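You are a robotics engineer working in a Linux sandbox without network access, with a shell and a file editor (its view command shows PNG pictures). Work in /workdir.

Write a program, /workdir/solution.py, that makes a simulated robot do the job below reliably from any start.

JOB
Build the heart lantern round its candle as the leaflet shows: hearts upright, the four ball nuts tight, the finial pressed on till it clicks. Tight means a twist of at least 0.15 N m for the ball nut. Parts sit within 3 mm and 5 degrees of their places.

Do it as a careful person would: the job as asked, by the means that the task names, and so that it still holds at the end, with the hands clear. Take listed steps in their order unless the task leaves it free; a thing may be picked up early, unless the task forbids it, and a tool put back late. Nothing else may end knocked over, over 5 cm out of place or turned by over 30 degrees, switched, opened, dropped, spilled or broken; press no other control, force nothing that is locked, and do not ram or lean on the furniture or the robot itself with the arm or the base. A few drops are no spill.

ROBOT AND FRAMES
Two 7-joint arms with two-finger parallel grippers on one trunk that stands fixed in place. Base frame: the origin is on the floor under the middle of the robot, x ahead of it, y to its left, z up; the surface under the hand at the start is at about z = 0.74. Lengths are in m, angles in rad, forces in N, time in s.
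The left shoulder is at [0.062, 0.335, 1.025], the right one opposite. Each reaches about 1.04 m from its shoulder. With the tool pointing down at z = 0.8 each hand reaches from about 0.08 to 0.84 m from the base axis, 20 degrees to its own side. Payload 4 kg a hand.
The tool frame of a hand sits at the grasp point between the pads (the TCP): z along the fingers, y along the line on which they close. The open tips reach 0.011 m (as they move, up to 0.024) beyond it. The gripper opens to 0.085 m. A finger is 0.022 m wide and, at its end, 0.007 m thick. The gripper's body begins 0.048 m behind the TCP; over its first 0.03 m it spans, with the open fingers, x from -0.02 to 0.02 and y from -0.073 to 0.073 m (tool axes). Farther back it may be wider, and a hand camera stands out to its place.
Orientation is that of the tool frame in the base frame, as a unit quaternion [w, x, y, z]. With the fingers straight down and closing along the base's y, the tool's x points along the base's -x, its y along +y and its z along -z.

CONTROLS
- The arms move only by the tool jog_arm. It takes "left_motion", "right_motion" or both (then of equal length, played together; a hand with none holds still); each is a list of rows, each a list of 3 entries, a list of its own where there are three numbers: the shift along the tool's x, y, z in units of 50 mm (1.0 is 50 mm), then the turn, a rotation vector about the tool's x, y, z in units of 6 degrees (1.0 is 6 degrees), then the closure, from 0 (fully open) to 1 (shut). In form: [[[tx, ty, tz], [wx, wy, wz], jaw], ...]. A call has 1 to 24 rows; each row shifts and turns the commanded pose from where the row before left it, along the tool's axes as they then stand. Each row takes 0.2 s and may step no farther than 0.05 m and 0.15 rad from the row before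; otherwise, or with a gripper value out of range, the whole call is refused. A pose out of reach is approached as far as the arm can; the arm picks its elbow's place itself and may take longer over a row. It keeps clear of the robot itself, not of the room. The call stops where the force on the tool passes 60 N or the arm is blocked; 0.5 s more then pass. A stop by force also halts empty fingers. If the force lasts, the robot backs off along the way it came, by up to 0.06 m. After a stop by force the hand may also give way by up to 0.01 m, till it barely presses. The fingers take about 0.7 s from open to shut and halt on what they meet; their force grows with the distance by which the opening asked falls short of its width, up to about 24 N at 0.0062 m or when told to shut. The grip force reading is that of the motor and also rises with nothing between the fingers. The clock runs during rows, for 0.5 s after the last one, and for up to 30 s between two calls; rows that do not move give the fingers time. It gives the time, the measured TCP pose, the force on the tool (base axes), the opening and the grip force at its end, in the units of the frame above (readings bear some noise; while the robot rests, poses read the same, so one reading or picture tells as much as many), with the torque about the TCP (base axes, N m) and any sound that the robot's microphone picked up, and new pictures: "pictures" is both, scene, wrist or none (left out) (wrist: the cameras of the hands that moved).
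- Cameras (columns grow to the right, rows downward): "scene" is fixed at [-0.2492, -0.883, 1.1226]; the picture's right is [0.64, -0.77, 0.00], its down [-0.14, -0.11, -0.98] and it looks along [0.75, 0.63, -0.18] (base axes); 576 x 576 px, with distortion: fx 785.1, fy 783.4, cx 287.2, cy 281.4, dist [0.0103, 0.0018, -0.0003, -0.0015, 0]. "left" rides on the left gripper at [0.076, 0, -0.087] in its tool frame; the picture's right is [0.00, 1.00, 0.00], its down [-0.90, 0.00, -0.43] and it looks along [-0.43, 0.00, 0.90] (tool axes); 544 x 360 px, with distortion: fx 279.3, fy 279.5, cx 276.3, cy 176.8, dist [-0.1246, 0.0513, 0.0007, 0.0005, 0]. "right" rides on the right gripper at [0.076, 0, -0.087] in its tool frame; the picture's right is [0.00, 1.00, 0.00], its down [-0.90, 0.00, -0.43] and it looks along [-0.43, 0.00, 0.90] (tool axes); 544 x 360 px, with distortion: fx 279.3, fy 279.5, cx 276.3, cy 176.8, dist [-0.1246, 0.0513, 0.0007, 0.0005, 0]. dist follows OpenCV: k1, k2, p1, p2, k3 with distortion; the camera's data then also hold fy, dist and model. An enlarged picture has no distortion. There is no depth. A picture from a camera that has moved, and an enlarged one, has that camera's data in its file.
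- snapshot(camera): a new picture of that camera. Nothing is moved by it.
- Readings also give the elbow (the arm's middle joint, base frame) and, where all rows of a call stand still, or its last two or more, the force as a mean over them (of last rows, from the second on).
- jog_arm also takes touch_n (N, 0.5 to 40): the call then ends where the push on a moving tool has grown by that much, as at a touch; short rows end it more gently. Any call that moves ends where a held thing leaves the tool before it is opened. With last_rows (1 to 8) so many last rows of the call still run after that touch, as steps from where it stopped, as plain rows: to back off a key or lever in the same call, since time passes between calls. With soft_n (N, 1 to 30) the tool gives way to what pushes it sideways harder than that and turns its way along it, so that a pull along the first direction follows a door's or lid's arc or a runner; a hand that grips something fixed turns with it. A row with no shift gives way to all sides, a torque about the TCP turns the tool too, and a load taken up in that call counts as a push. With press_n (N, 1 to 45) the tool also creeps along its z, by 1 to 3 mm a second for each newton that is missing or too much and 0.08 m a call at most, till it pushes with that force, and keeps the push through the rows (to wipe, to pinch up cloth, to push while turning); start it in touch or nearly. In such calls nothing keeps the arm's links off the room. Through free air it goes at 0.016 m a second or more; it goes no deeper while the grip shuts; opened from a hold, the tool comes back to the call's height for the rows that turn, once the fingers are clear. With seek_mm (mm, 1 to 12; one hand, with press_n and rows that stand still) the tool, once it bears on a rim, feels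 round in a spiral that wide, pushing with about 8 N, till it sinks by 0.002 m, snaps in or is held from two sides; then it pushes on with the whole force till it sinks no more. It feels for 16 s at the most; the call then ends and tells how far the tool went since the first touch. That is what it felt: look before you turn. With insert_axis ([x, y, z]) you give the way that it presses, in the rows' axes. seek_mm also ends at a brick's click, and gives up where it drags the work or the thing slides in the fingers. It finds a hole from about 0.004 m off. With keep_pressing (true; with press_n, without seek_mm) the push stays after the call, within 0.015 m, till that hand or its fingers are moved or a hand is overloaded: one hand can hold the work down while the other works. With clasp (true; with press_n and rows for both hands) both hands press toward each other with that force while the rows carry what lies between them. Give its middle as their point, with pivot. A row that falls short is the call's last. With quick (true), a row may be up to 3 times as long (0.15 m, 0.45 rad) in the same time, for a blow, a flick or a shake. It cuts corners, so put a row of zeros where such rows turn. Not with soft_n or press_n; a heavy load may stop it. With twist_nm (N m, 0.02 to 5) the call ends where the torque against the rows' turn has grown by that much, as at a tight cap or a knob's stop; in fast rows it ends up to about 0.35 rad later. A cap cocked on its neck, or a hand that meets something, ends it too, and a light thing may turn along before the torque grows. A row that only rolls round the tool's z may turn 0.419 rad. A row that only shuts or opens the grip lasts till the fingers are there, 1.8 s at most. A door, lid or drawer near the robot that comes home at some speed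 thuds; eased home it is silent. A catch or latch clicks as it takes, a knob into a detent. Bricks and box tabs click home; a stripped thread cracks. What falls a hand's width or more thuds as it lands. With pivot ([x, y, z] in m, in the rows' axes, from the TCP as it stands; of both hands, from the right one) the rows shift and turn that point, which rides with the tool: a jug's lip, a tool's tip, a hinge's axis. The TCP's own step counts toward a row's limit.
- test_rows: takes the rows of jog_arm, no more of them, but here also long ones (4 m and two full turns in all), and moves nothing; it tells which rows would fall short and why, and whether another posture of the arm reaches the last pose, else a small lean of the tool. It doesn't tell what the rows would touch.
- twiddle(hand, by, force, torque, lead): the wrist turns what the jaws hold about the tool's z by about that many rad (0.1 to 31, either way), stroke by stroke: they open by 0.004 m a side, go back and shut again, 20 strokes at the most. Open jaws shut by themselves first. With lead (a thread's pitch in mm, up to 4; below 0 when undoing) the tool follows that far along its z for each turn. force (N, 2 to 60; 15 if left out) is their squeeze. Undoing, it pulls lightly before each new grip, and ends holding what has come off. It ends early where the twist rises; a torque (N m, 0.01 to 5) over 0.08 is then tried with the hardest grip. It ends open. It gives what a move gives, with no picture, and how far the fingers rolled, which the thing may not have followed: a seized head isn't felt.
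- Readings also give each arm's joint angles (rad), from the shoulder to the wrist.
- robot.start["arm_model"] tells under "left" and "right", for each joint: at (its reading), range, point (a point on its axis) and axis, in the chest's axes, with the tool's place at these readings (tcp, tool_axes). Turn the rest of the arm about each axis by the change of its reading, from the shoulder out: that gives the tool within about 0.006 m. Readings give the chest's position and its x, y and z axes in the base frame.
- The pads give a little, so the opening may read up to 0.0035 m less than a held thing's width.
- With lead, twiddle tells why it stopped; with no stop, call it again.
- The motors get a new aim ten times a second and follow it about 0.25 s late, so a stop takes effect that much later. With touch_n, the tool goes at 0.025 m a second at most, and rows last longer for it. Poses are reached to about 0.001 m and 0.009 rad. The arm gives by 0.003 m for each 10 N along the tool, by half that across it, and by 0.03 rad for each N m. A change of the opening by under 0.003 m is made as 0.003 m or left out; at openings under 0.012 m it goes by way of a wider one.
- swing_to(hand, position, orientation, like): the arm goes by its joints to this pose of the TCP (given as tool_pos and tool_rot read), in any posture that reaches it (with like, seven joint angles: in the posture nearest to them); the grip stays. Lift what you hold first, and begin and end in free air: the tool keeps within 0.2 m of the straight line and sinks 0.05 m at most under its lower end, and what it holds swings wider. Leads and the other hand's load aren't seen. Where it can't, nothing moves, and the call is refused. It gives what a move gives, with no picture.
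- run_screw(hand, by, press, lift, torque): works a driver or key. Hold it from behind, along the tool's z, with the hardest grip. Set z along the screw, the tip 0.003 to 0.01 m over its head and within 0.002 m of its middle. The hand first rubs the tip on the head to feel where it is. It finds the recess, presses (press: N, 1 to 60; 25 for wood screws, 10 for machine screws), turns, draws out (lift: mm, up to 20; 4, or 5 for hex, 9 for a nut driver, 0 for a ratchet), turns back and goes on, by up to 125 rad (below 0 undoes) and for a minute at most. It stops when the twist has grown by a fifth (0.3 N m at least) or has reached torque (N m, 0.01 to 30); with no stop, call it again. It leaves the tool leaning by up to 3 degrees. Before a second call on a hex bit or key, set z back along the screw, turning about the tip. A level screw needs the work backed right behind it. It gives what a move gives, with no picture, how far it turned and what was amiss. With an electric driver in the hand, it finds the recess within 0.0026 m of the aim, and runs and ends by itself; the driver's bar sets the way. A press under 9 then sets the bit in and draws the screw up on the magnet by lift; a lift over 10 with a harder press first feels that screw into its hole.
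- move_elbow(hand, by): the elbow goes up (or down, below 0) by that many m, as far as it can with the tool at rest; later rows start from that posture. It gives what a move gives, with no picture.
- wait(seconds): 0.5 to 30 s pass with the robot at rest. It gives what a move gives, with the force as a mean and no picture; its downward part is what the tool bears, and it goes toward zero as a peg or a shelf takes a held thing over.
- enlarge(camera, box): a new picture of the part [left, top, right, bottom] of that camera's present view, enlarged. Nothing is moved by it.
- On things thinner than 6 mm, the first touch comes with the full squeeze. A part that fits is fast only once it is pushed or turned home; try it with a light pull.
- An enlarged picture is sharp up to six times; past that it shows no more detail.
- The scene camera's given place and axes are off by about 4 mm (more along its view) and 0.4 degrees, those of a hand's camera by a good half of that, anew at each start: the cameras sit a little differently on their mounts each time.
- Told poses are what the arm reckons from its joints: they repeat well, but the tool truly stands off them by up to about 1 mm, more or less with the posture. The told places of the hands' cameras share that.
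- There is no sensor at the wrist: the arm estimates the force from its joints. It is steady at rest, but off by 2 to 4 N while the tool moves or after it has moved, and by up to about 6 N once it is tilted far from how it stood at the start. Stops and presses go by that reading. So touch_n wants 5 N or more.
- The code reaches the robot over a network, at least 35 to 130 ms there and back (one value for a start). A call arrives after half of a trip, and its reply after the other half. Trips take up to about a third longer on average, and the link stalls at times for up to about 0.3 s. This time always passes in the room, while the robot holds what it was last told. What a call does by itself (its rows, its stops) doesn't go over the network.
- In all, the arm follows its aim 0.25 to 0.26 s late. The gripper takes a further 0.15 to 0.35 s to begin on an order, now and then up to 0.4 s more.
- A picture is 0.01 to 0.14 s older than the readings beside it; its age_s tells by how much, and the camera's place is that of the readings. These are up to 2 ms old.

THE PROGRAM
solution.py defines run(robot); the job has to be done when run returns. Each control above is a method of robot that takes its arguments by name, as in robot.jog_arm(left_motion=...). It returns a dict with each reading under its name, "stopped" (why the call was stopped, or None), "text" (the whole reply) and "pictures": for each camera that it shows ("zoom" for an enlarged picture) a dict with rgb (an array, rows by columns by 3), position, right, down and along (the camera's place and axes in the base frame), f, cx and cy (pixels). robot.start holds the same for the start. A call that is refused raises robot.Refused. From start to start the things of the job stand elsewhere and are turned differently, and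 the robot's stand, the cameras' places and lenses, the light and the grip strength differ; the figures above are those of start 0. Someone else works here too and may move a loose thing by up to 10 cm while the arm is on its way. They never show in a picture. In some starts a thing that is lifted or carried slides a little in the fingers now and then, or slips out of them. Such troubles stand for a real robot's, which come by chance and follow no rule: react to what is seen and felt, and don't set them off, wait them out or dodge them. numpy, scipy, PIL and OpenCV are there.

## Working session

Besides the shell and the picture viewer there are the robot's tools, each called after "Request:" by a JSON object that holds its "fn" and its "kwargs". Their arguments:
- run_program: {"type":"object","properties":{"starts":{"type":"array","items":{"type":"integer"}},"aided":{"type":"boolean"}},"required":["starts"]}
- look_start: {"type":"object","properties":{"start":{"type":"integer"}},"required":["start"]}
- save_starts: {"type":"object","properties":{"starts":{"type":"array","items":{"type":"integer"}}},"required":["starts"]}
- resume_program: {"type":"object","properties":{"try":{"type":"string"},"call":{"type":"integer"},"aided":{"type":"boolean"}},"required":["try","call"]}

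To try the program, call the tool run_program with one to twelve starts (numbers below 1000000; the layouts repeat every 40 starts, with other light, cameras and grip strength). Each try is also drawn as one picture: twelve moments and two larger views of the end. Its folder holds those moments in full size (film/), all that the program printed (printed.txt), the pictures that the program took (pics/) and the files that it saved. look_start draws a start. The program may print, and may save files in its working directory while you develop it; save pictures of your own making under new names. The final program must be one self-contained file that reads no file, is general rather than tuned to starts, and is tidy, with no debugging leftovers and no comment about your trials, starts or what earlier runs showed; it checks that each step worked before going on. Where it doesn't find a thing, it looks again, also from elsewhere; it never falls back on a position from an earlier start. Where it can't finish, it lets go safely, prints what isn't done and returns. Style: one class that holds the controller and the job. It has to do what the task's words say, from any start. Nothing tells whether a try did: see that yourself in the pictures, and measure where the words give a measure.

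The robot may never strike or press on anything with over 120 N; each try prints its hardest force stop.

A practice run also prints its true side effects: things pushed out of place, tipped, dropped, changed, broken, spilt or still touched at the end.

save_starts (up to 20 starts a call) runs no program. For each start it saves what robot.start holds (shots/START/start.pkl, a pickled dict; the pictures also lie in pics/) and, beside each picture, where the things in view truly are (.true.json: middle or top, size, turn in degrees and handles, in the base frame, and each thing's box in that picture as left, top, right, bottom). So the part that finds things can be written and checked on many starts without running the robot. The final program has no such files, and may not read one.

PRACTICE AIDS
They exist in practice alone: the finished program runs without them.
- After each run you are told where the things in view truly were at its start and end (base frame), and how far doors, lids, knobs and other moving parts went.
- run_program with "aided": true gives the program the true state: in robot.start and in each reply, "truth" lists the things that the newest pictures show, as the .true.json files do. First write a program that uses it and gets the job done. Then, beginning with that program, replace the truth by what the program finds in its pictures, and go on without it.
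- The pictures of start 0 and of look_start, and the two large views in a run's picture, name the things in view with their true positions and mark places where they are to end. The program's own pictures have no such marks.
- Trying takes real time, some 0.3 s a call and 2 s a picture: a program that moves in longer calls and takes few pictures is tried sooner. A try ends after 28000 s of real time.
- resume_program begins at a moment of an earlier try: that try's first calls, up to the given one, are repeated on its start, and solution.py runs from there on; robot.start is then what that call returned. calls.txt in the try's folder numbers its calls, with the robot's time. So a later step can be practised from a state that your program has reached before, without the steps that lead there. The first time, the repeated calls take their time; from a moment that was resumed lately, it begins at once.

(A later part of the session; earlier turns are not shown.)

```bash
cd /workdir && cat src/60_handle.py
```

```text
    # ------------------------------------------------------------ taking and putting

    def holds(self, thing):
        """The tool poses, in the thing's frame, with which it may be taken."""
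        level = frame(rotation=thing.pose[:3, :3].T)
        if thing.kind == "base":
            return [frame(yaw=side) @ downward([0, 0.0486, 0.028], yaw) for side in QUARTERS for yaw in (0, np.pi)]
        if thing.kind == "cup" and tilt_of(thing.pose) > 40 * DEG:
            return [frame(0.0145 * UP, yaw=roll) @ frame(rotation=turn([-angle, 0, 0])) @ downward(0.015 * UP, yaw)
                    for angle, roll, yaw in product(ALL_ROUND[3:13], ALL_ROUND, QUARTERS[1::2])]
        if thing.kind in ("post", "candle") and tilt_of(thing.pose) > 40 * DEG:
            shifts = np.array([0, 0.35, -0.35, 0.7, -0.7]) * LYING[thing.kind][1] * MM
            return [frame(yaw=roll * DEG) @ backed(across(thing.kind, shift, yaw, lean * DEG), abs(roll) * 0.35 * MM)
                    for shift, yaw, lean, roll in product(shifts, QUARTERS[1::2], (0, -12, 12, -24, -36), (0, -14, 14))]
        if thing.kind in PANELS:
            return [frame(0.015 * UP, turn([lean * DEG, 0, 0])) @ downward(height * UP, yaw)
                    for height in (0.1, 0.107) for yaw in (0, np.pi) for lean in sorted(range(-8, 9), key=abs)]
        if thing.kind == "nut":
            height = 0.009 if tilt_of(thing.pose) < 10 * DEG else 0.011
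            return [level @ pinch(height, 0.024, yaw, lean * DEG) @ frame([aside, 0, -abs(aside * np.sin(lean * DEG))])
                    for lean in (0, -6, 6, -12, 12, -18, -24, -30, -40) for aside in (0, 0.005, -0.005)
                    for yaw in ALL_ROUND if abs(lean) < 15 or aside <= 0]
        if thing.kind == "finial":
            return [frame(middle * UP) @ level @ pinch(0.007, width, yaw_of(thing.pose) + yaw + flip, lean * DEG)
                    for middle, width, yaw in FINIAL_WAYS for flip in (0, np.pi) for lean in range(30, -43, -6)]
        height, yaws, leans = {"cup": (0.037, ALL_ROUND, (0, -6, -12)), "candle": (0.066, ALL_ROUND, (0, -6, -12, -18)),
                               "post": (0.14, QUARTERS, (0, -3, -6, -9)), "roof": (0.038, QUARTERS, (0,))}[thing.kind]
        return [downward([0, 0, height], yaw, lean * DEG) for yaw in yaws for lean in leans]

    def cramp(self, thing, pose, hold):
        """How short of room the open hand is on its way to a hold on a thing at this pose."""
        body, tool = self.body(opening(thing.kind, hold)), pose @ hold
        room = self.clearance([backed(tool, way) for way in (0.008, 0.03, 0.06)], body, [thing], 0.008)
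        touching = room < MM or self.clearance([raised(tool, MM)], body, [thing], 0.003) < 0.002
        return np.inf if touching else 60 * (0.008 - room)

    def effort(self, hand, thing, pose, holds):
        """How awkward the easiest of these holds is, on a thing at this pose."""
        least = np.inf
        for strain, k in sorted((self.strain(hand, pose @ hold), k) for k, hold in enumerate(holds)
                                if self.reaches(hand, pose @ hold) and self.reaches(hand, raised(pose @ hold, 0.05))):
            if strain < least:
                least = min(least, strain + self.cramp(thing, pose, holds[k]))
        return least

    def plan(self, hand, thing, goals, holds=None):
        """The best way to take a thing so that it can be put at one of the goals: (merit, hold, goal)."""
        best, middle = (-np.inf, None, None), thing.pose @ frame(skin(thing.kind).mean(0))
        for hold in holds or self.holds(thing):
            pose, grip = thing.pose @ hold, settled(thing.kind, hold)
            if not (self.reaches(hand, pose) and self.reaches(hand, self.lifted(thing, pose))):
                continue
            merit = (-self.strain(hand, pose) - 2 * (np.pi - tilt_of(pose)) - 3 * apart(pose, middle)
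                     - 50 * abs(girth(thing.kind, hold) - 0.035) * (thing.kind == "finial"))
            if merit < best[0]:
                continue
            merit -= self.cramp(thing, thing.pose, hold)
            for strain, k in sorted((self.strain(hand, goal @ grip), k) for k, goal in enumerate(goals)
                                    if self.reaches(hand, raised(goal @ grip, 0.02))):
                if merit - strain > best[0] and (total := merit - strain - self.cramp(thing, goals[k], grip)) > best[0]:
                    best = (total, hold, goals[k])
        return best

    @staticmethod
    def lifted(thing, pose):
        """The tool pose at which a thing is free of what it stood in."""
        if thing.kind in PANELS:
            return backed(pose, 0.03)
        return raised(pose, 0.016 if thing.kind == "post" else 0.012)

    def settle(self, hand, pose):
        if gap(self.aim[hand], pose)[0] < 0.006 and gap(self.aim[hand], pose)[1] < 5 * DEG:
            self.move(hand, pose, rest=1)
        else:
            self.travel(hand, pose)

    def feel(self, hand, goal, force=8.0):
        """Moves straight toward the goal till something is touched; gives the distance left."""
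        self.move(hand, goal, step=0.005, touch_n=force)
        return np.linalg.norm(self.tool(hand)[:3, 3] - goal[:3, 3])

    def grasp(self, hand, thing, goals, holds=None):
        """Finds the thing, comes down on it and shuts the fingers; gives the goal that suits the grip."""
        holds = holds or self.holds(thing)
        for _ in range(4):
            _, hold, goal = self.plan(hand, thing, goals, holds)
            if hold is None:
                raise Trouble(f"there is no room or reach to take the {thing.kind}")
            width, spread, before = girth(thing.kind, hold), opening(thing.kind, hold), thing.pose
            over = -apply(inverse(hold), skin(thing.kind))[:, 2].min()
            self.jaw[hand] = 1 - spread / OPENING
            aside = frame([0, 0.03 * (thing.kind in PANELS), 0])
            self.settle(hand, backed(thing.pose @ hold, max(over + 0.035, 0.06)) @ aside)
            self.spot(hand, thing)
            if apart(before, thing.pose) > 0.005:
                continue
            pose = thing.pose @ hold
            self.follow(hand, [self.leaned(hand, backed(pose, max(over + way, 0.025))) for way in (0.034, 0.028)])
            if self.feel(hand, pose) < 0.003 and abs(self.set_jaw(hand, 0) - width + 0.0015) < 0.003:
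                thing.grip = inverse(settled(thing.kind, inverse(thing.pose) @ self.tool(hand)))
                self.held[hand] = thing
                return goal
            self.release(hand, spread)
            holds = [other for other in holds if gap(other, hold)[1] > 20 * DEG] or holds
        raise Trouble(f"the {thing.kind} couldn't be taken")

    def release(self, hand, spread=None):
        """Opens the fingers and draws the hand back."""
        self.set_jaw(hand, spread or opening(self.held[hand].kind, inverse(self.held[hand].grip)))
        self.held[hand] = None
        self.follow(hand, [self.leaned(hand, backed(self.aim[hand], way)) for way in np.linspace(0.01, 0.05, 4)])

    def take(self, hand, thing, goals, holds=None):
        """Grasps a thing and draws it from where it stands; gives the goal that suits the grip."""
        self.use(hand)
        goal = self.grasp(hand, thing, goals, holds)
        thing.on = None
        self.move(hand, self.lifted(thing, self.aim[hand]), step=0.006)
        return goal

    def carry(self, hand, pose):
        """Brings the held thing to a pose."""
        self.settle(hand, pose @ inverse(self.held[hand].grip))

    def sight(self, hand, slides=None, more=()):
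        """How the held thing lies in the fingers, in which it may have slid or swung: (grip, share seen)."""
        thing, cell = self.held[hand], 0.6 * MM
        outlines = [*(PANEL_ENDS[np.sign(thing.grip[0, 0])] if thing.kind in PANELS else OUTLINES[thing.kind]), *more]
        cloud = np.vstack([cloud for clouds, _, _ in outlines for cloud in clouds])
        view, covers = self.look_at(hand, apply(self.tool(hand) @ thing.grip, cloud), 0.012), self.obstacles()
        swing, shift, sink = slides or SLIDES.get(thing.kind, (9, 2.4, 20))
        swings = span(swing * DEG, 1.2 * DEG)
        poses = [view.tool @ frame(rotation=turn([0, angle, 0])) @ thing.grip for angle in swings]
        aside, down = lattice(span(shift * MM, cell), np.arange(-5, sink * MM / cell) * cell).T
        shifts = np.outer(aside, view.tool[:3, 0]) - np.outer(down, UP)
        scores = (self.match([view], outlines, poses, shifts, cell, covers)
                  - np.outer(abs(swings), 0.7 + 300 * abs(down) * (sink < 30))
                  - 25 * abs(aside) / shift - 50 * abs(down) / sink)
        k, j = np.unravel_index(scores.argmax(), scores.shape)
        play = (shift, 0.7, 2, *np.multiply((0.7, 2, 0.7), swing > 0))
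        still, slid = (self.fit([view], outlines, start, play, view.tool, 0.002, covers)
                       for start in (view.tool @ thing.grip, frame(shifts[j]) @ poses[k]))
        pose, share = still if still[1] > slid[1] - 0.03 else slid
        return inverse(view.tool) @ pose, share

    def inspect(self, hand, **options):
        """Notes how the held thing lies in the fingers; gives its pose."""
        thing = self.held[hand]
        grip, share = self.sight(hand, **options)
        if share < (0.7 if thing.kind in PANELS else 0.4):
            raise Trouble(f"the {thing.kind} isn't seen in the fingers")
        thing.grip = grip
        return self.seen[hand] @ grip

    def set_down(self, hand, goal):
        """Stands the held thing on a surface."""
        thing = self.held[hand]
        self.carry(hand, raised(goal, 0.02))
        self.feel(hand, raised(goal, -0.006) @ inverse(thing.grip), 5)
        thing.pose = goal
        self.release(hand)

    def line_up(self, hand, goal, height):
        """Turns the held thing, so high over the goal, as the goal asks; gives the aim that brings it there."""
        thing = self.held[hand]
        for _ in range(3):
            pose = self.inspect(hand)
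            if gap(pose, goal)[1] < 0.7 * DEG:
                break
            self.move(hand, raised(goal, height) @ inverse(thing.grip), step=0.005, rest=1)
        lever = pose[:3, 3] - (pose @ inverse(thing.grip))[:3, 3]
        return frame(goal[:3, 3] - lever, self.aim[hand][:3, :3])

    def steer(self, hand, goal, home, heights, tolerance):
        """Lowers the held thing through these heights till a picture has it right over the goal;
        gives the aim that takes it from there to the goal."""
        for _ in range(4):
            self.follow(hand, [raised(home, height) for height in heights], rest=1)
            miss = apply(inverse(goal), (self.look(hand).tool @ self.held[hand].grip)[:3, 3])
            home = raised(self.aim[hand], -miss[2])
            if (abs(miss[:2]) < tolerance).all():
                break
            home = frame(goal[:3, :2] @ -miss[:2] * 0.7) @ home
        return home

    def insert(self, hand, seat, depth, force):
        """Pushes the held thing into its seat (a pose in the base's frame), which is so deep."""
        thing, base = self.held[hand], self.one("base")
        for harder in (0, 1, 3, 6):
            self.carry(hand, raised(base.pose @ seat, depth + 0.025))
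            if thing.kind != "roof":
                self.spot(hand, self.landmark())
            home = self.line_up(hand, base.pose @ seat, depth + 0.025)
            self.move(hand, raised(home, depth + 0.004), step=0.005)
            self.feel(hand, raised(home, -0.002 if thing.kind == "post" else -0.006), force + harder)
            if thing.kind == "finial" and self.tool(hand)[2, 3] > home[2, 3] + 0.003:
                self.follow(hand, [self.aim[hand]], rest=2, press_n=10, seek_mm=4)
            if self.tool(hand)[2, 3] < home[2, 3] + 0.003:
                self.build_in(thing, seat)
                return
            self.move(hand, raised(home, depth + 0.025), step=0.006)
        raise Trouble(f"the {thing.kind} didn't go into its seat")

    def seated(self, kind, corner):
        """The post or nut at a corner of the lantern."""
        return min((thing for thing in self.all(kind) if thing.built),
                   key=lambda thing: np.linalg.norm(thing.seat[:2, 3] / MM - CORNERS[corner]))

    def build_in(self, thing, seat):
        """Notes that a thing is part of the lantern, and by which step."""
        thing.on, thing.seat, thing.built = self.one("base"), seat, self.step
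        thing.pose = thing.on.pose @ seat
```

```bash
cd /workdir && cat src/70_job.py
```

```text
    # ------------------------------------------------------------ making room

    def choose_site(self):
        """A place between the racks where both hands reach over the whole lantern."""
        racks = [(rack.pose, SOLIDS[rack.kind][0]) for rack in self.all("post rack", "panel rack")]

        def merit(site):
            rim = apply(site, filling(SOLIDS["base"][0]))
            room = min(distance(rim, *rack).min() for rack in racks)
            reach = min(self.slack(hand, downward(apply(site, [0.055, y, 0.29])))
                        for hand, y in (("left", -0.055), ("right", 0.055)))
            return 4 * min(room, 0.02) + min(reach, 0.02) - 0.05 * apart(site, self.one("base").pose)

        return max((frame([x, y, TABLE]) for x in max(self.front + 0.08, 0.49) + np.arange(8) * 0.01
                    for y in np.arange(-12, 13) * 0.01), key=merit)

    def drag_path(self):
        """Poses of the base from where it is to the site."""
        start = self.one("base").pose
        return [frame(start[:3, 3] + part * (self.site - start)[:3, 3], yaw=(1 - part) * yaw_of(start))
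                for part in np.linspace(0, 1, 12)]

    def crowding(self, points):
        """How far points lie inside the room that the base needs on its way and at the site."""
        solid = SOLIDS["base"][0]
        points = np.array(points) * [1, 1, 0] + (TABLE + 0.009) * UP
        way = np.min([distance(points, pose, solid) for pose in self.drag_path()], 0)
        return np.maximum(0.05 - way, 0.075 - distance(points, self.site, solid))

    def free_places(self, thing, hand):
        """Level places on a hand's side of the table, those with the most room round them first."""
        ys = np.arange(0.1, min(self.wall - 0.125, 0.44), 0.01) if hand == "left" else np.arange(-0.5, 0.1, 0.01)
        places = lattice(np.arange(self.front + 0.06, 0.72, 0.01), ys, [0])
        places[:, 2] = self.surface(places)
        level = np.all([self.surface(places + offset) == places[:, 2] for offset in disc(45, count=12)], 0)
        places = places[level & (self.crowding(places) < -0.02) & (places[:, 2] < TABLE + 0.02)]
        for place in self.shunned:
            places = places[np.linalg.norm(places - place, axis=1) > 0.055]
        racks = self.all("post rack", "panel rack")
        room = np.min([distance(places + 0.01 * UP, other.pose, solid) for other in self.things
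                       if not any(other is one for one in (thing, *racks)) for solid in SOLIDS[other.kind]], 0)
        merit = (np.minimum(room, 0.06) + 0.2 * np.minimum(room, 0.15) + places[:, 2]
                 - 0.08 * np.linalg.norm(abs(places[:, :2]) - [0.54, 0.27], axis=1)
                 - np.maximum(places[:, 0] - 0.65, 0))
        places = places[np.argsort(-merit)]
        while len(places):
            yield frame(places[0])
            places = places[np.linalg.norm(places - places[0], axis=1) > 0.055]

    def shift(self, thing, goals):
        """Moves a thing to one of the goals with the hand that suits it, or at least to their place, however turned."""
        middle = apply(goals[0], skin(thing.kind)).mean(0)
        turned = [frame(middle, yaw=yaw) @ frame(-middle) @ goals[0] for yaw in ALL_ROUND]
        for poses in (goals, [pose for pose in turned if self.roomy(thing, pose)]):
            merit, hand = max((self.plan(hand, thing, poses)[0] + 0.5 * (hand == "left"), hand)
                              for hand in HANDS if not self.held[hand])
            if merit > -np.inf:
                return self.set_down(hand, self.take(hand, thing, poses))
        self.nudge(thing)
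        raise Trouble(f"the fingers didn't get round the {thing.kind}")

    def roomy(self, thing, pose):
        return self.clearance([raised(pose, 0.012)], skin(thing.kind), [thing]) > 0.006

    def nudge(self, thing):
        """Pushes a thing that the fingers can't get round toward free ground, with the side of the shut fingers."""
        cloud, holds, body = apply(thing.pose, skin(thing.kind)), self.holds(thing), self.body(0)
        middle = np.r_[cloud.mean(0)[:2], self.surface(cloud.mean(0)) + 0.005 + tip_reach(0)]
        hand, options = self.free_hand(middle), []
        for yaw, length, flip in product(ALL_ROUND, (0.025, 0.05), (0, np.pi)):
            line = frame(middle, yaw=yaw)
            along, aside, _ = apply(inverse(line), cloud).T
            poses = [line @ downward([along[abs(aside) < 0.016].min() - 0.011 + way, 0, 0], flip)
                     for way in np.linspace(-0.008, length, 4)]
            half, end = (frame(part * length * line[:3, 0]) @ thing.pose for part in (0.5, 1))
            if (poses[-1][0, 3] > min(self.front + 0.08, poses[0][0, 3]) and self.reaches(hand, poses[0])
                    and self.clearance(poses, body, [thing]) > 0.002 and self.roomy(thing, half)):
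                cost = min(self.effort(hand, thing, end, holds), 3) + (not self.roomy(thing, end))
                options.append((cost + self.strain(hand, poses[0]), poses[0], poses[-1], end))
        if not options:
            raise Stuck(f"there is no room or reach to take the {thing.kind}")
        _, first, last, end = min(options, key=lambda option: option[0])
        self.jaw[hand] = 1.0
        self.travel(hand, raised(first, np.ptp(cloud[:, 2]) + 0.02))
        if self.feel(hand, first, 5) < 0.004:
            self.feel(hand, self.leaned(hand, last), 5)
        self.move(hand, self.leaned(hand, raised(self.aim[hand], 0.05)))
        thing.pose, thing.lost = end, True

    def put_aside(self, thing):
        """Moves a thing to free ground; what has fallen over is stood up there."""
        kind = thing.kind
        if kind not in LYING or tilt_of(thing.pose) < 40 * DEG:
            return self.shift(thing, self.spreads(thing, STANCES.get(kind, frame()), self.holds(thing)))
        hold = across(kind, min(12, 0.35 * LYING[kind][1]) * MM, -np.pi / 2, -48 * DEG)
        if kind == "cup" and tilt_of(thing.pose) > 130 * DEG:
            self.turn_over(thing, lying(kind, -np.pi / 2), lying(kind), [end_for_end(kind, frame()) @ hold])
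            self.recover(thing)
        self.turn_over(thing, lying(kind), frame(), [hold])

    def spreads(self, thing, stance, *choices, hand="left"):
        """Poses in this stance, on free ground, at which the hand has easy reach and room for a hold of each choice."""
        best = (np.inf, None)
        for _, place in zip(range(10), self.free_places(thing, hand)):
            poses = [place @ frame(yaw=yaw) @ stance for yaw in ALL_ROUND]
            costs = np.array([max(self.effort(hand, thing, pose, holds) for holds in choices)
                              if self.roomy(thing, pose) else np.inf for pose in poses])
            if costs.min() < best[0] - 0.03:
                best = (costs.min(), [pose for pose, cost in zip(poses, costs) if cost < costs.min() + 0.05])
            if best[0] < 0.08:
                break
        if best[1] is None:
            raise Stuck(f"there is no room to put down the {thing.kind}")
        return best[1]

    def stage(self, thing, stance, holds, bearable=0.15):
        """Lays a thing so that the left hand can take it easily with one of the holds."""
        for _ in range(3):
            effort = self.effort("left", thing, thing.pose, holds)
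            poses = effort > bearable and self.spreads(thing, stance, holds)
            if not poses or effort < self.effort("left", thing, poses[0], holds) + 0.15:
                return
            self.shift(thing, poses)

    def turn_over(self, thing, stance, new_stance, holds):
        """Takes a thing with the hand leaning one way, and sets it down with the hand leaning the other way."""
        self.stage(thing, stance, holds)
        self.set_down("left", self.take("left", thing, self.spreads(thing, new_stance, holds), holds))

    # ------------------------------------------------------------ the steps

    def place_base(self):
        """Slides the base to the site, with one finger in its recess."""
        base = self.one("base")
        self.site = self.choose_site()
        for thing in self.all("candle") + self.all("cup", "finial", "nut"):
            if self.crowding([thing.pose[:3, 3]])[0] > 0:
                self.put_aside(thing)
        hand = max(HANDS, key=lambda hand: self.plan(hand, base, [self.site])[0])
        self.use(hand)
        self.grasp(hand, base, [self.site])
        self.follow(hand, [pose @ inverse(base.grip) for pose in self.drag_path()])
        pose = self.aim[hand] @ base.grip
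        base.pose = frame([*pose[:2, 3], TABLE], yaw=yaw_of(pose))
        self.release(hand)
        self.spot(hand, base)
        if apart(base.pose, self.site) > 0.01 or abs(yaw_of(base.pose)) > 6 * DEG:
            raise Trouble("the base didn't slide to its site")
        base.built = self.step

    def fit_part(self, hand, thing, seats, depth, force):
        """Takes a thing, standing it up first if it has fallen over, and pushes it into one of the seats."""
        base = self.one("base")
        goals = [base.pose @ seat for seat in seats]
        loose = thing.kind in LYING and not thing.on and self.held[hand] is not thing
        if fallen(thing.kind, thing.pose) or loose and self.plan(hand, thing, goals)[1] is None:
            self.put_aside(thing)
            place = thing.pose[:3, 3]
            self.recover(thing)
            if fallen(thing.kind, thing.pose):
                self.shunned.append(place)
                raise Trouble(f"the {thing.kind} fell over again")
        if self.held[hand] is not thing:
            thing.seat = inverse(base.pose) @ self.take(hand, thing, goals)
        self.insert(hand, thing.seat, depth, force)
        self.release(hand)

    def fit_cup(self):
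        self.fit_part("left", self.one("cup"), [frame([0, 0, 0.005], yaw=yaw) for yaw in ALL_ROUND[::2]], 0.013, 10)

    def fit_candle(self):
        self.fit_part("left", self.one("candle"), [frame([0, 0, 0.009], yaw=yaw) for yaw in ALL_ROUND[::2]], 0.025, 10)

    def fit_post(self, corner):
        post = next(post for post in self.all("post") if not post.built)
        seat = frame([*np.array(CORNERS[corner]) * MM, 0.006], yaw=QUARTERS[corner])
        self.fit_part("left", post, [seat], 0.012, 8)

    def find_grooves(self, hand, side, seat):
        """Where a panel has to go, from close pictures of the two posts, taken with the panel a little aside."""
        base = self.one("base")
        goal = base.pose @ seat
        aside = 0.035 * np.sign(goal[:3, 1] @ (self.shoulder[hand] - goal[:3, 3]))
        self.carry(hand, goal @ frame([0, aside, 0.182], yaw=2 * DEG))
        self.spot(hand, base)
        ends = []
        for corner, groove in ((side, [0.0065, 0, 0]), ((side + 1) % 4, [0, 0.0065, 0])):
            post = self.seated("post", corner)
            self.spot(hand, post, 0.005)
            ends.append(apply(post.pose, groove))
        way, yaw = ends[1] - ends[0], yaw_of(goal)
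        return frame([*np.mean(ends, 0)[:2], goal[2, 3]], yaw=yaw + wrap(np.arctan2(way[1], way[0]) - yaw, np.pi))

    def enter_grooves(self, hand, goal):
        """Brings the panel's foot between the studs and a little way into the grooves; gives the aim that
        takes it home, or None if it caught on a post."""
        panel = self.held[hand]
        self.move(hand, raised(goal, 0.182) @ inverse(panel.grip), step=0.01, rest=1)
        home = self.steer(hand, goal, self.line_up(hand, goal, 0.182), (0.16, 0.15, 0.143, 0.139, 0.136),
                          (0.001, 0.0005))
        short = self.feel(hand, raised(home, 0.122), 6)
        grip, share = self.sight(hand)
        if short < 0.0025 and abs((grip - panel.grip)[0, 3]) < 0.006 and share > 0.55:
            return home
        self.move(hand, raised(home, 0.182), step=0.008)
        return None

    def fit_panel(self, colour, side):
        """Slides a panel, its hearts upright, down the grooves of the two posts on one side."""
        base, panel = self.one("base"), next(panel for panel in self.all(colour + " panel") if not panel.built)
        seat = frame(yaw=QUARTERS[side]) @ frame([0, -0.055, 0.018])
        seats = [seat, seat @ frame(yaw=np.pi)] if colour == "red" else [seat]
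        if not any(thing is panel for thing in self.held.values()):
            if fallen(panel.kind, panel.pose):
                self.lift_by_rim(panel)
            else:
                self.take("right", panel, [base.pose @ seat for seat in seats])
        hand = "left" if self.held["left"] is panel else "right"
        self.use(hand)
        while fallen(panel.kind, panel.pose):
            self.walk_round(hand)
        panel.seat = min(seats, key=lambda seat: self.strain(hand, base.pose @ seat @ inverse(panel.grip)))
        for _ in range(4):
            home = self.enter_grooves(hand, self.find_grooves(hand, side, panel.seat))
            if home is None:
                continue
            self.feel(hand, raised(home, -0.009), 10)
            if self.tool(hand)[2, 3] < home[2, 3] + 0.007:
                self.build_in(panel, panel.seat)
                self.release(hand)
                return
            self.move(hand, raised(home, 0.182), step=0.008)
        raise Stuck(f"a {colour} panel didn't go into its grooves")

    def fit_roof(self):
        """The roof hides the lantern from the hand that holds it, so an empty hand looks first."""
        base, hand = self.one("base"), "left" if self.held["right"] else "right"
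        self.use(hand)
        self.travel(hand, downward(apply(base.pose, [0.02, np.copysign(0.08, self.shoulder[hand][1]), 0.2]), np.pi))
        self.spot(hand, base)
        self.use("right")
        self.fit_part("right", self.one("roof"), [frame([0, 0, 0.148])], 0.015, 10)
```

```bash
cd /workdir && cat src/80_top.py src/90_run.py
```

```text
    # ------------------------------------------------------------ the nuts

    def round_views(self, nut):
        """Three tool poses round a nut from which the left hand sees it."""
        place = nut.pose[:3, 3] + 0.07 * UP
        way = place - self.shoulder["left"]
        return [downward(place, np.arctan2(way[1], way[0]) + np.pi + swing) for swing in (-2.1, 0, 2.1)]

    def find_hole(self, views, middles):
        """The direction in which a nut's hole faces, or None if none of the pictures shows it."""
        ways, sums, counts = ball(1000, 1500), 0, 0
        rings = np.array([[disc(radius, 9, count=8) @ align(UP, way).T for radius in (1.6, 5.2)] for way in ways])
        for view, middle in zip(views, middles):
            sight = view.eye[:3, 3] - middle
            facing = ways @ sight > 0.3 * np.linalg.norm(sight)
            pixels = self.project(view, middle + rings)
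            red = map_coordinates(self.layers(view, "any")[0], pixels.T[::-1], order=1, mode="nearest").T
            sums += facing * (1 - red[:, 0].mean(1) / np.maximum(np.quantile(red[:, 1], 0.2, axis=1), 1))
            counts += facing
        darkness = sums / np.maximum(counts, 1) + 0.03 * counts
        return ways[darkness.argmax()] if darkness.max() > 0.42 else None

    def examine(self, nut):
        """Looks at a nut from three sides and notes how it lies."""
        poses = self.round_views(nut)
        room = self.clearance(poses, self.body(0.04), [nut])
        if room < 0.02 or not all(self.reaches("left", pose) for pose in poses):
            self.put_aside(nut)
        self.use("left")
        self.jaw["left"], views, middles = 1 - 0.04 / OPENING, [], []
        for pose in self.round_views(nut):
            self.approach("left", pose)
            if not views:
                self.spot("left", nut, 0.028)
            views.append(self.spot("left", nut, 0.006))
            middles.append(nut.pose[:3, 3])
        hole, middle = self.find_hole(views, middles), np.mean(middles, 0)
        lie = STANCES["nut"] if hole is None else frame(yaw=np.arctan2(hole[1], hole[0])) @ tipped(np.arccos(-hole[2]))
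        nut.pose = frame([*middle[:2], self.surface(middle)]) @ lie

    def stand_up(self, nut):
        """Brings a nut to stand on its flat. It falls onto it from under 35 degrees, and else rolls hole up."""
        for _ in range(10):
            self.examine(nut)
            tilt = tilt_of(nut.pose)
            if tilt < DEG:
                return
            step = min(tilt, 102 * DEG) if tilt < 133 * DEG else tilt - 112 * DEG
            hold = (frame(rotation=turn([0, tilt, 0])) @ downward([0, 0, 0], np.pi, -0.56 * step)
                    @ frame([0.0009 * step, 0, 0.0037 - tip_reach(0.024)]))
            self.turn_over(nut, tipped(tilt), raised(tipped(tilt - step), 0.002), [hold])
        raise Stuck("a nut couldn't be stood on its flat")

    def twist(self, hand, by, torque):
        """Turns the nut between the fingers; gives how far, and whether the twist rose to the torque."""
        reply = self.call("twiddle", hand=hand, by=by, force=15, torque=torque, lead=1.0)
        self.aim[hand], self.jaw[hand] = self.tool(hand), 1 - self.width(hand) / OPENING
        return reply.get("fingers rolled", 0), "rose to the torque" in (reply["stopped"] or "")

    def find_stud(self, hand, seat):
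        """Where the nut's middle has to go, from a close picture of its stud."""
        pose = raised(self.one("base").pose @ seat, -0.009)
        view = self.look_at(hand, apply(pose, OUTLINES["stud"][0][0][0]))
        pose, share = self.fit([view], OUTLINES["stud"], pose, (2, 2, 0, 0, 0, 0), reach=0.003)
        if share < 0.45:
            raise Trouble("a stud isn't where it should be")
        return apply(pose, 0.009 * UP)

    def set_on_stud(self, hand, seat):
        """Sets the held nut on the end of its stud; gives the nut's pose once it is run down."""
        base, nut = self.one("base"), self.held[hand]
        goal = min((base.pose @ seat @ frame(yaw=yaw) for yaw in ALL_ROUND),
                   key=lambda goal: abs(self.posture(hand, goal @ inverse(nut.grip))[6] + 1.2))
        for _ in range(4):
            self.carry(hand, raised(goal, 0.033))
            self.spot(hand, self.landmark())
            goal[:3, 3] = self.find_stud(hand, seat)
            home = self.steer(hand, goal, self.line_up(hand, goal, 0.033), (0.018, 0.013, 0.01), 0.0005)
            self.feel(hand, raised(home, -0.003), 5)
            pose = self.inspect(hand)
            if apart(pose, goal) < 0.0025 and 0.002 < (pose - goal)[2, 3] < 0.01:
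                return frame([*pose[:2, 3], goal[2, 3]])
            self.move(hand, raised(home, 0.02), step=0.005)
        raise Trouble("a nut couldn't be set on its stud")

    def run_down(self, hand, nut, goal):
        """Turns a nut till it bears on the roof; the hand is set on it afresh between the spells of turning."""
        turned = 0
        for by in (6, 13, 13, 8, 4, 4, 4, 4):
            rolled, rose = self.twist(hand, by, 0.06)
            turned, self.held[hand] = turned + rolled, None
            if rose and turned > 25:
                return self.release(hand, 0.04)
            rest = max(0.0058 - turned * MM / (2 * np.pi), 0)
            if self.width(hand) < 0.02:
                self.release(hand, 0.04)
                nut.pose = raised(goal, rest)
                self.spot(hand, nut, 0.004)
            hold = pinch(0.009, 0.024, yaw_of(self.tool(hand)) + np.pi, 0)
            self.move(hand, raised(goal @ hold, rest / 2), step=0.006)
        self.release(hand, 0.04)
        raise Stuck("a nut didn't run down its stud")

    def fit_nut(self, corner):
        """Runs the nearest loose nut down the stud at a corner."""
        base, hand = self.one("base"), "left"
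        nut = min((nut for nut in self.all("nut") if not nut.built), key=lambda nut: apart(nut.pose, base.pose))
        seat = frame([*np.array(CORNERS[corner]) * MM, 0.165])
        self.stand_up(nut)
        self.stage(nut, STANCES["nut"], NUT_HOLDS, 0.33)
        self.take(hand, nut, [base.pose @ seat @ frame(yaw=yaw) for yaw in ALL_ROUND], NUT_HOLDS)
        self.run_down(hand, nut, self.set_on_stud(hand, seat))
        self.build_in(nut, seat)

    def tighten(self, corner):
        """Tightens a nut while the other hand holds the lantern by the opposite one."""
        nut, opposite = self.seated("nut", corner), self.seated("nut", corner - 2)
        hand = "left" if nut.pose[1, 3] > opposite.pose[1, 3] else "right"
        helper, outward = OTHER[hand], np.pi / 2 if hand == "left" else -np.pi / 2
        self.use(helper)
        self.grasp(helper, opposite, [opposite.pose], [pinch(0.009, 0.024, outward + swing, 25 * DEG)
                                                       for swing in (0, -0.3, 0.3)])
        self.grasp(hand, nut, [nut.pose], NUT_HOLDS)
        tight = any(self.twist(hand, 1.5, torque)[1] for torque in (0.22, 0.22, 0.19, 0.17))
        self.release(hand)
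        self.release(helper)
        if not tight:
            raise Trouble("a nut didn't come tight")

    # ------------------------------------------------------------ the finial

    def meeting(self, thing, holds):
        """A pose for a thing, low over the table, at which both hands have reach and room for their holds."""
        across = holds[1][:3, 2] - holds[0][:3, 2]
        level, options = align(across, [0, 1, 0]), []
        for y, z, roll, pitch in product(span(0.24, 0.06), (0.84, 0.88, 0.93, 1.0, 1.06), (-0.17, 0, 0.17), ALL_ROUND):
            pose = frame(rotation=turn([roll, 0, 0]) @ turn([0, pitch, 0]) @ level)
            pose[:3, 3] = [max(self.front + 0.13, 0.52), y, z] - apply(pose, holds[1][:3, 3])
            tools = [pose @ hold for hold in holds]
            if max(tool[2, 2] for tool in tools) < 0.1 and all(map(self.reaches, HANDS, tools)):
                options.append((2 * z + 0.2 * abs(roll) + sum(tool[2, 2] for tool in tools) / 4
                                + sum(map(self.strain, HANDS, tools)), pose))
        for _, pose in sorted(options, key=lambda option: option[0]):
            if (self.clearance([pose], skin(thing.kind), [thing]) > 0.02
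                    and not any(self.cramp(thing, pose, hold) for hold in holds)):
                return pose
        raise Stuck(f"there is no room to hand over the {thing.kind}")

    def hand_over(self, finial):
        """The left hand takes the finial by its lobes and offers its faces to the right hand."""
        giver = frame(rotation=STANCES["finial"][:3, :3].T) @ pinch(0.007, 0.035, -np.pi / 2, 0)
        taker = downward([0, 0, 0.006], np.pi)
        place = self.meeting(finial, (giver, taker))
        self.stage(finial, STANCES["finial"], [giver])
        self.take("left", finial, [place], [giver])
        self.carry("left", place)
        pose = self.inspect("left", more=[(FINIAL, "any", 0)]) @ frame([0, 0.001, 0]) @ taker
        self.jaw["right"] = 1 - 0.028 / OPENING
        self.travel("right", pose @ frame(-0.04 * UP))
        if self.feel("right", pose) > 0.003 or abs(self.set_jaw("right", 0) - 0.013) > 0.003:
            self.release("right", 0.028)
            raise Trouble("the finial couldn't be handed over")
        grip = inverse(self.tool("right")) @ self.tool("left") @ finial.grip
        self.release("left")
        finial.grip, self.held["right"] = frame(grip[:3, 3] * [1, 0, 1], taker[:3, :3].T), finial

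    def fit_finial(self):
        """Sets the finial in the roof, its heart along the red panels, and presses till it clicks."""
        base, finial, hand = self.one("base"), self.one("finial"), "right"
        if self.held[hand] is not finial:
            self.hand_over(finial)
        self.use(hand)
        seat = min((frame([0, 0, 0.211], yaw=yaw) for yaw in QUARTERS[1::2]),
                   key=lambda seat: self.strain(hand, base.pose @ seat @ inverse(finial.grip)))
        self.sounds = ""
        self.insert(hand, seat, 0.01, 6)
        for force in (18, 26, 32, 38, 45, 45):
            self.follow(hand, [self.aim[hand]], rest=9, press_n=force)
            if clicked := "snap" in self.sounds or "click" in self.sounds:
                break
        self.move(hand, raised(self.aim[hand], 0.002))
        self.release(hand, 0.03)
        if not clicked:
            raise Stuck("the finial didn't click")

    # ------------------------------------------------------------ the whole job

    def steps(self):
        """The leaflet's steps that are still to do, in their order: name, method and arguments."""
        steps = [("finding the parts", self.survey), ("the base", self.place_base), ("the cup", self.fit_cup),
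                 ("the candle", self.fit_candle),
                 *((f"post {k + 1}", self.fit_post, k) for k in range(4)),
                 *((f"red panel {k + 1}", self.fit_panel, "red", 2 * k + 1) for k in range(2)),
                 *((f"pink panel {k + 1}", self.fit_panel, "pink", 2 * k) for k in range(2)),
                 ("the roof", self.fit_roof),
                 *((f"nut {k + 1}", self.fit_nut, k) for k in range(4)),
                 *((f"tightening nut {k + 1}", self.tighten, k) for k in range(4)),
                 ("the finial", self.fit_finial)]
        return [step for step in steps if step[0] not in self.done]

    def advance(self):
        self.step, method, *arguments = self.steps()[0]
        if not any(thing.built == self.step for thing in self.things):
            method(*arguments)
        self.done.append(self.step)

    def regroup(self):
        """After trouble: lets go of what is built in, puts small things back and finds what was lost."""
        for hand, thing in self.held.items():
            if thing and (thing.built or thing.kind == "base"):
                self.release(hand)
            elif thing and (thing.kind in ("cup", "candle", "nut") or (hand, thing.kind) == ("left", "finial")
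                            or thing.kind == "post" and fallen("post", thing.pose)):
                self.set_down(hand, thing.pose)
        for thing in self.things:
            if thing.lost:
                self.recover(thing)

    def attempt(self, action):
        """Does something, afresh after each trouble; gives the last trouble if it can't be done."""
        patience, trouble = 6, None
        while patience > 0:
            try:
                if trouble:
                    self.regroup()
                return action()
            except Stuck as error:
                return error
            except (Trouble, self.robot.Refused) as error:
                patience, trouble = patience - (0.25 if isinstance(error, Slip) else 1), error
        return trouble

    def withdraw(self):
        """Puts down what the hands still hold and takes them clear."""
        for hand, thing in self.held.items():
            if thing and thing.built:
                self.release(hand)
            elif thing:
                self.use(hand)
                goal = thing.pose
                if not self.reaches(hand, goal @ inverse(thing.grip)):
                    goal = frame(rotation=(self.aim[hand] @ thing.grip)[:3, :3])
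                    foot = apply(goal, skin(thing.kind))[:, 2].min()
                    goal = next(self.free_places(thing, hand)) @ raised(goal, -foot)
                self.set_down(hand, goal)
        for hand in HANDS:
            self.park(hand)

    def build(self):
        while self.steps():
            if trouble := self.attempt(self.advance):
                print(f"Stopped because {trouble}. Not done: {', '.join(name for name, *_ in self.steps())}.")
                break
        else:
            print("The lantern is built.")
        self.attempt(self.withdraw)


def run(robot):
    LanternBuilder(robot).build()
```

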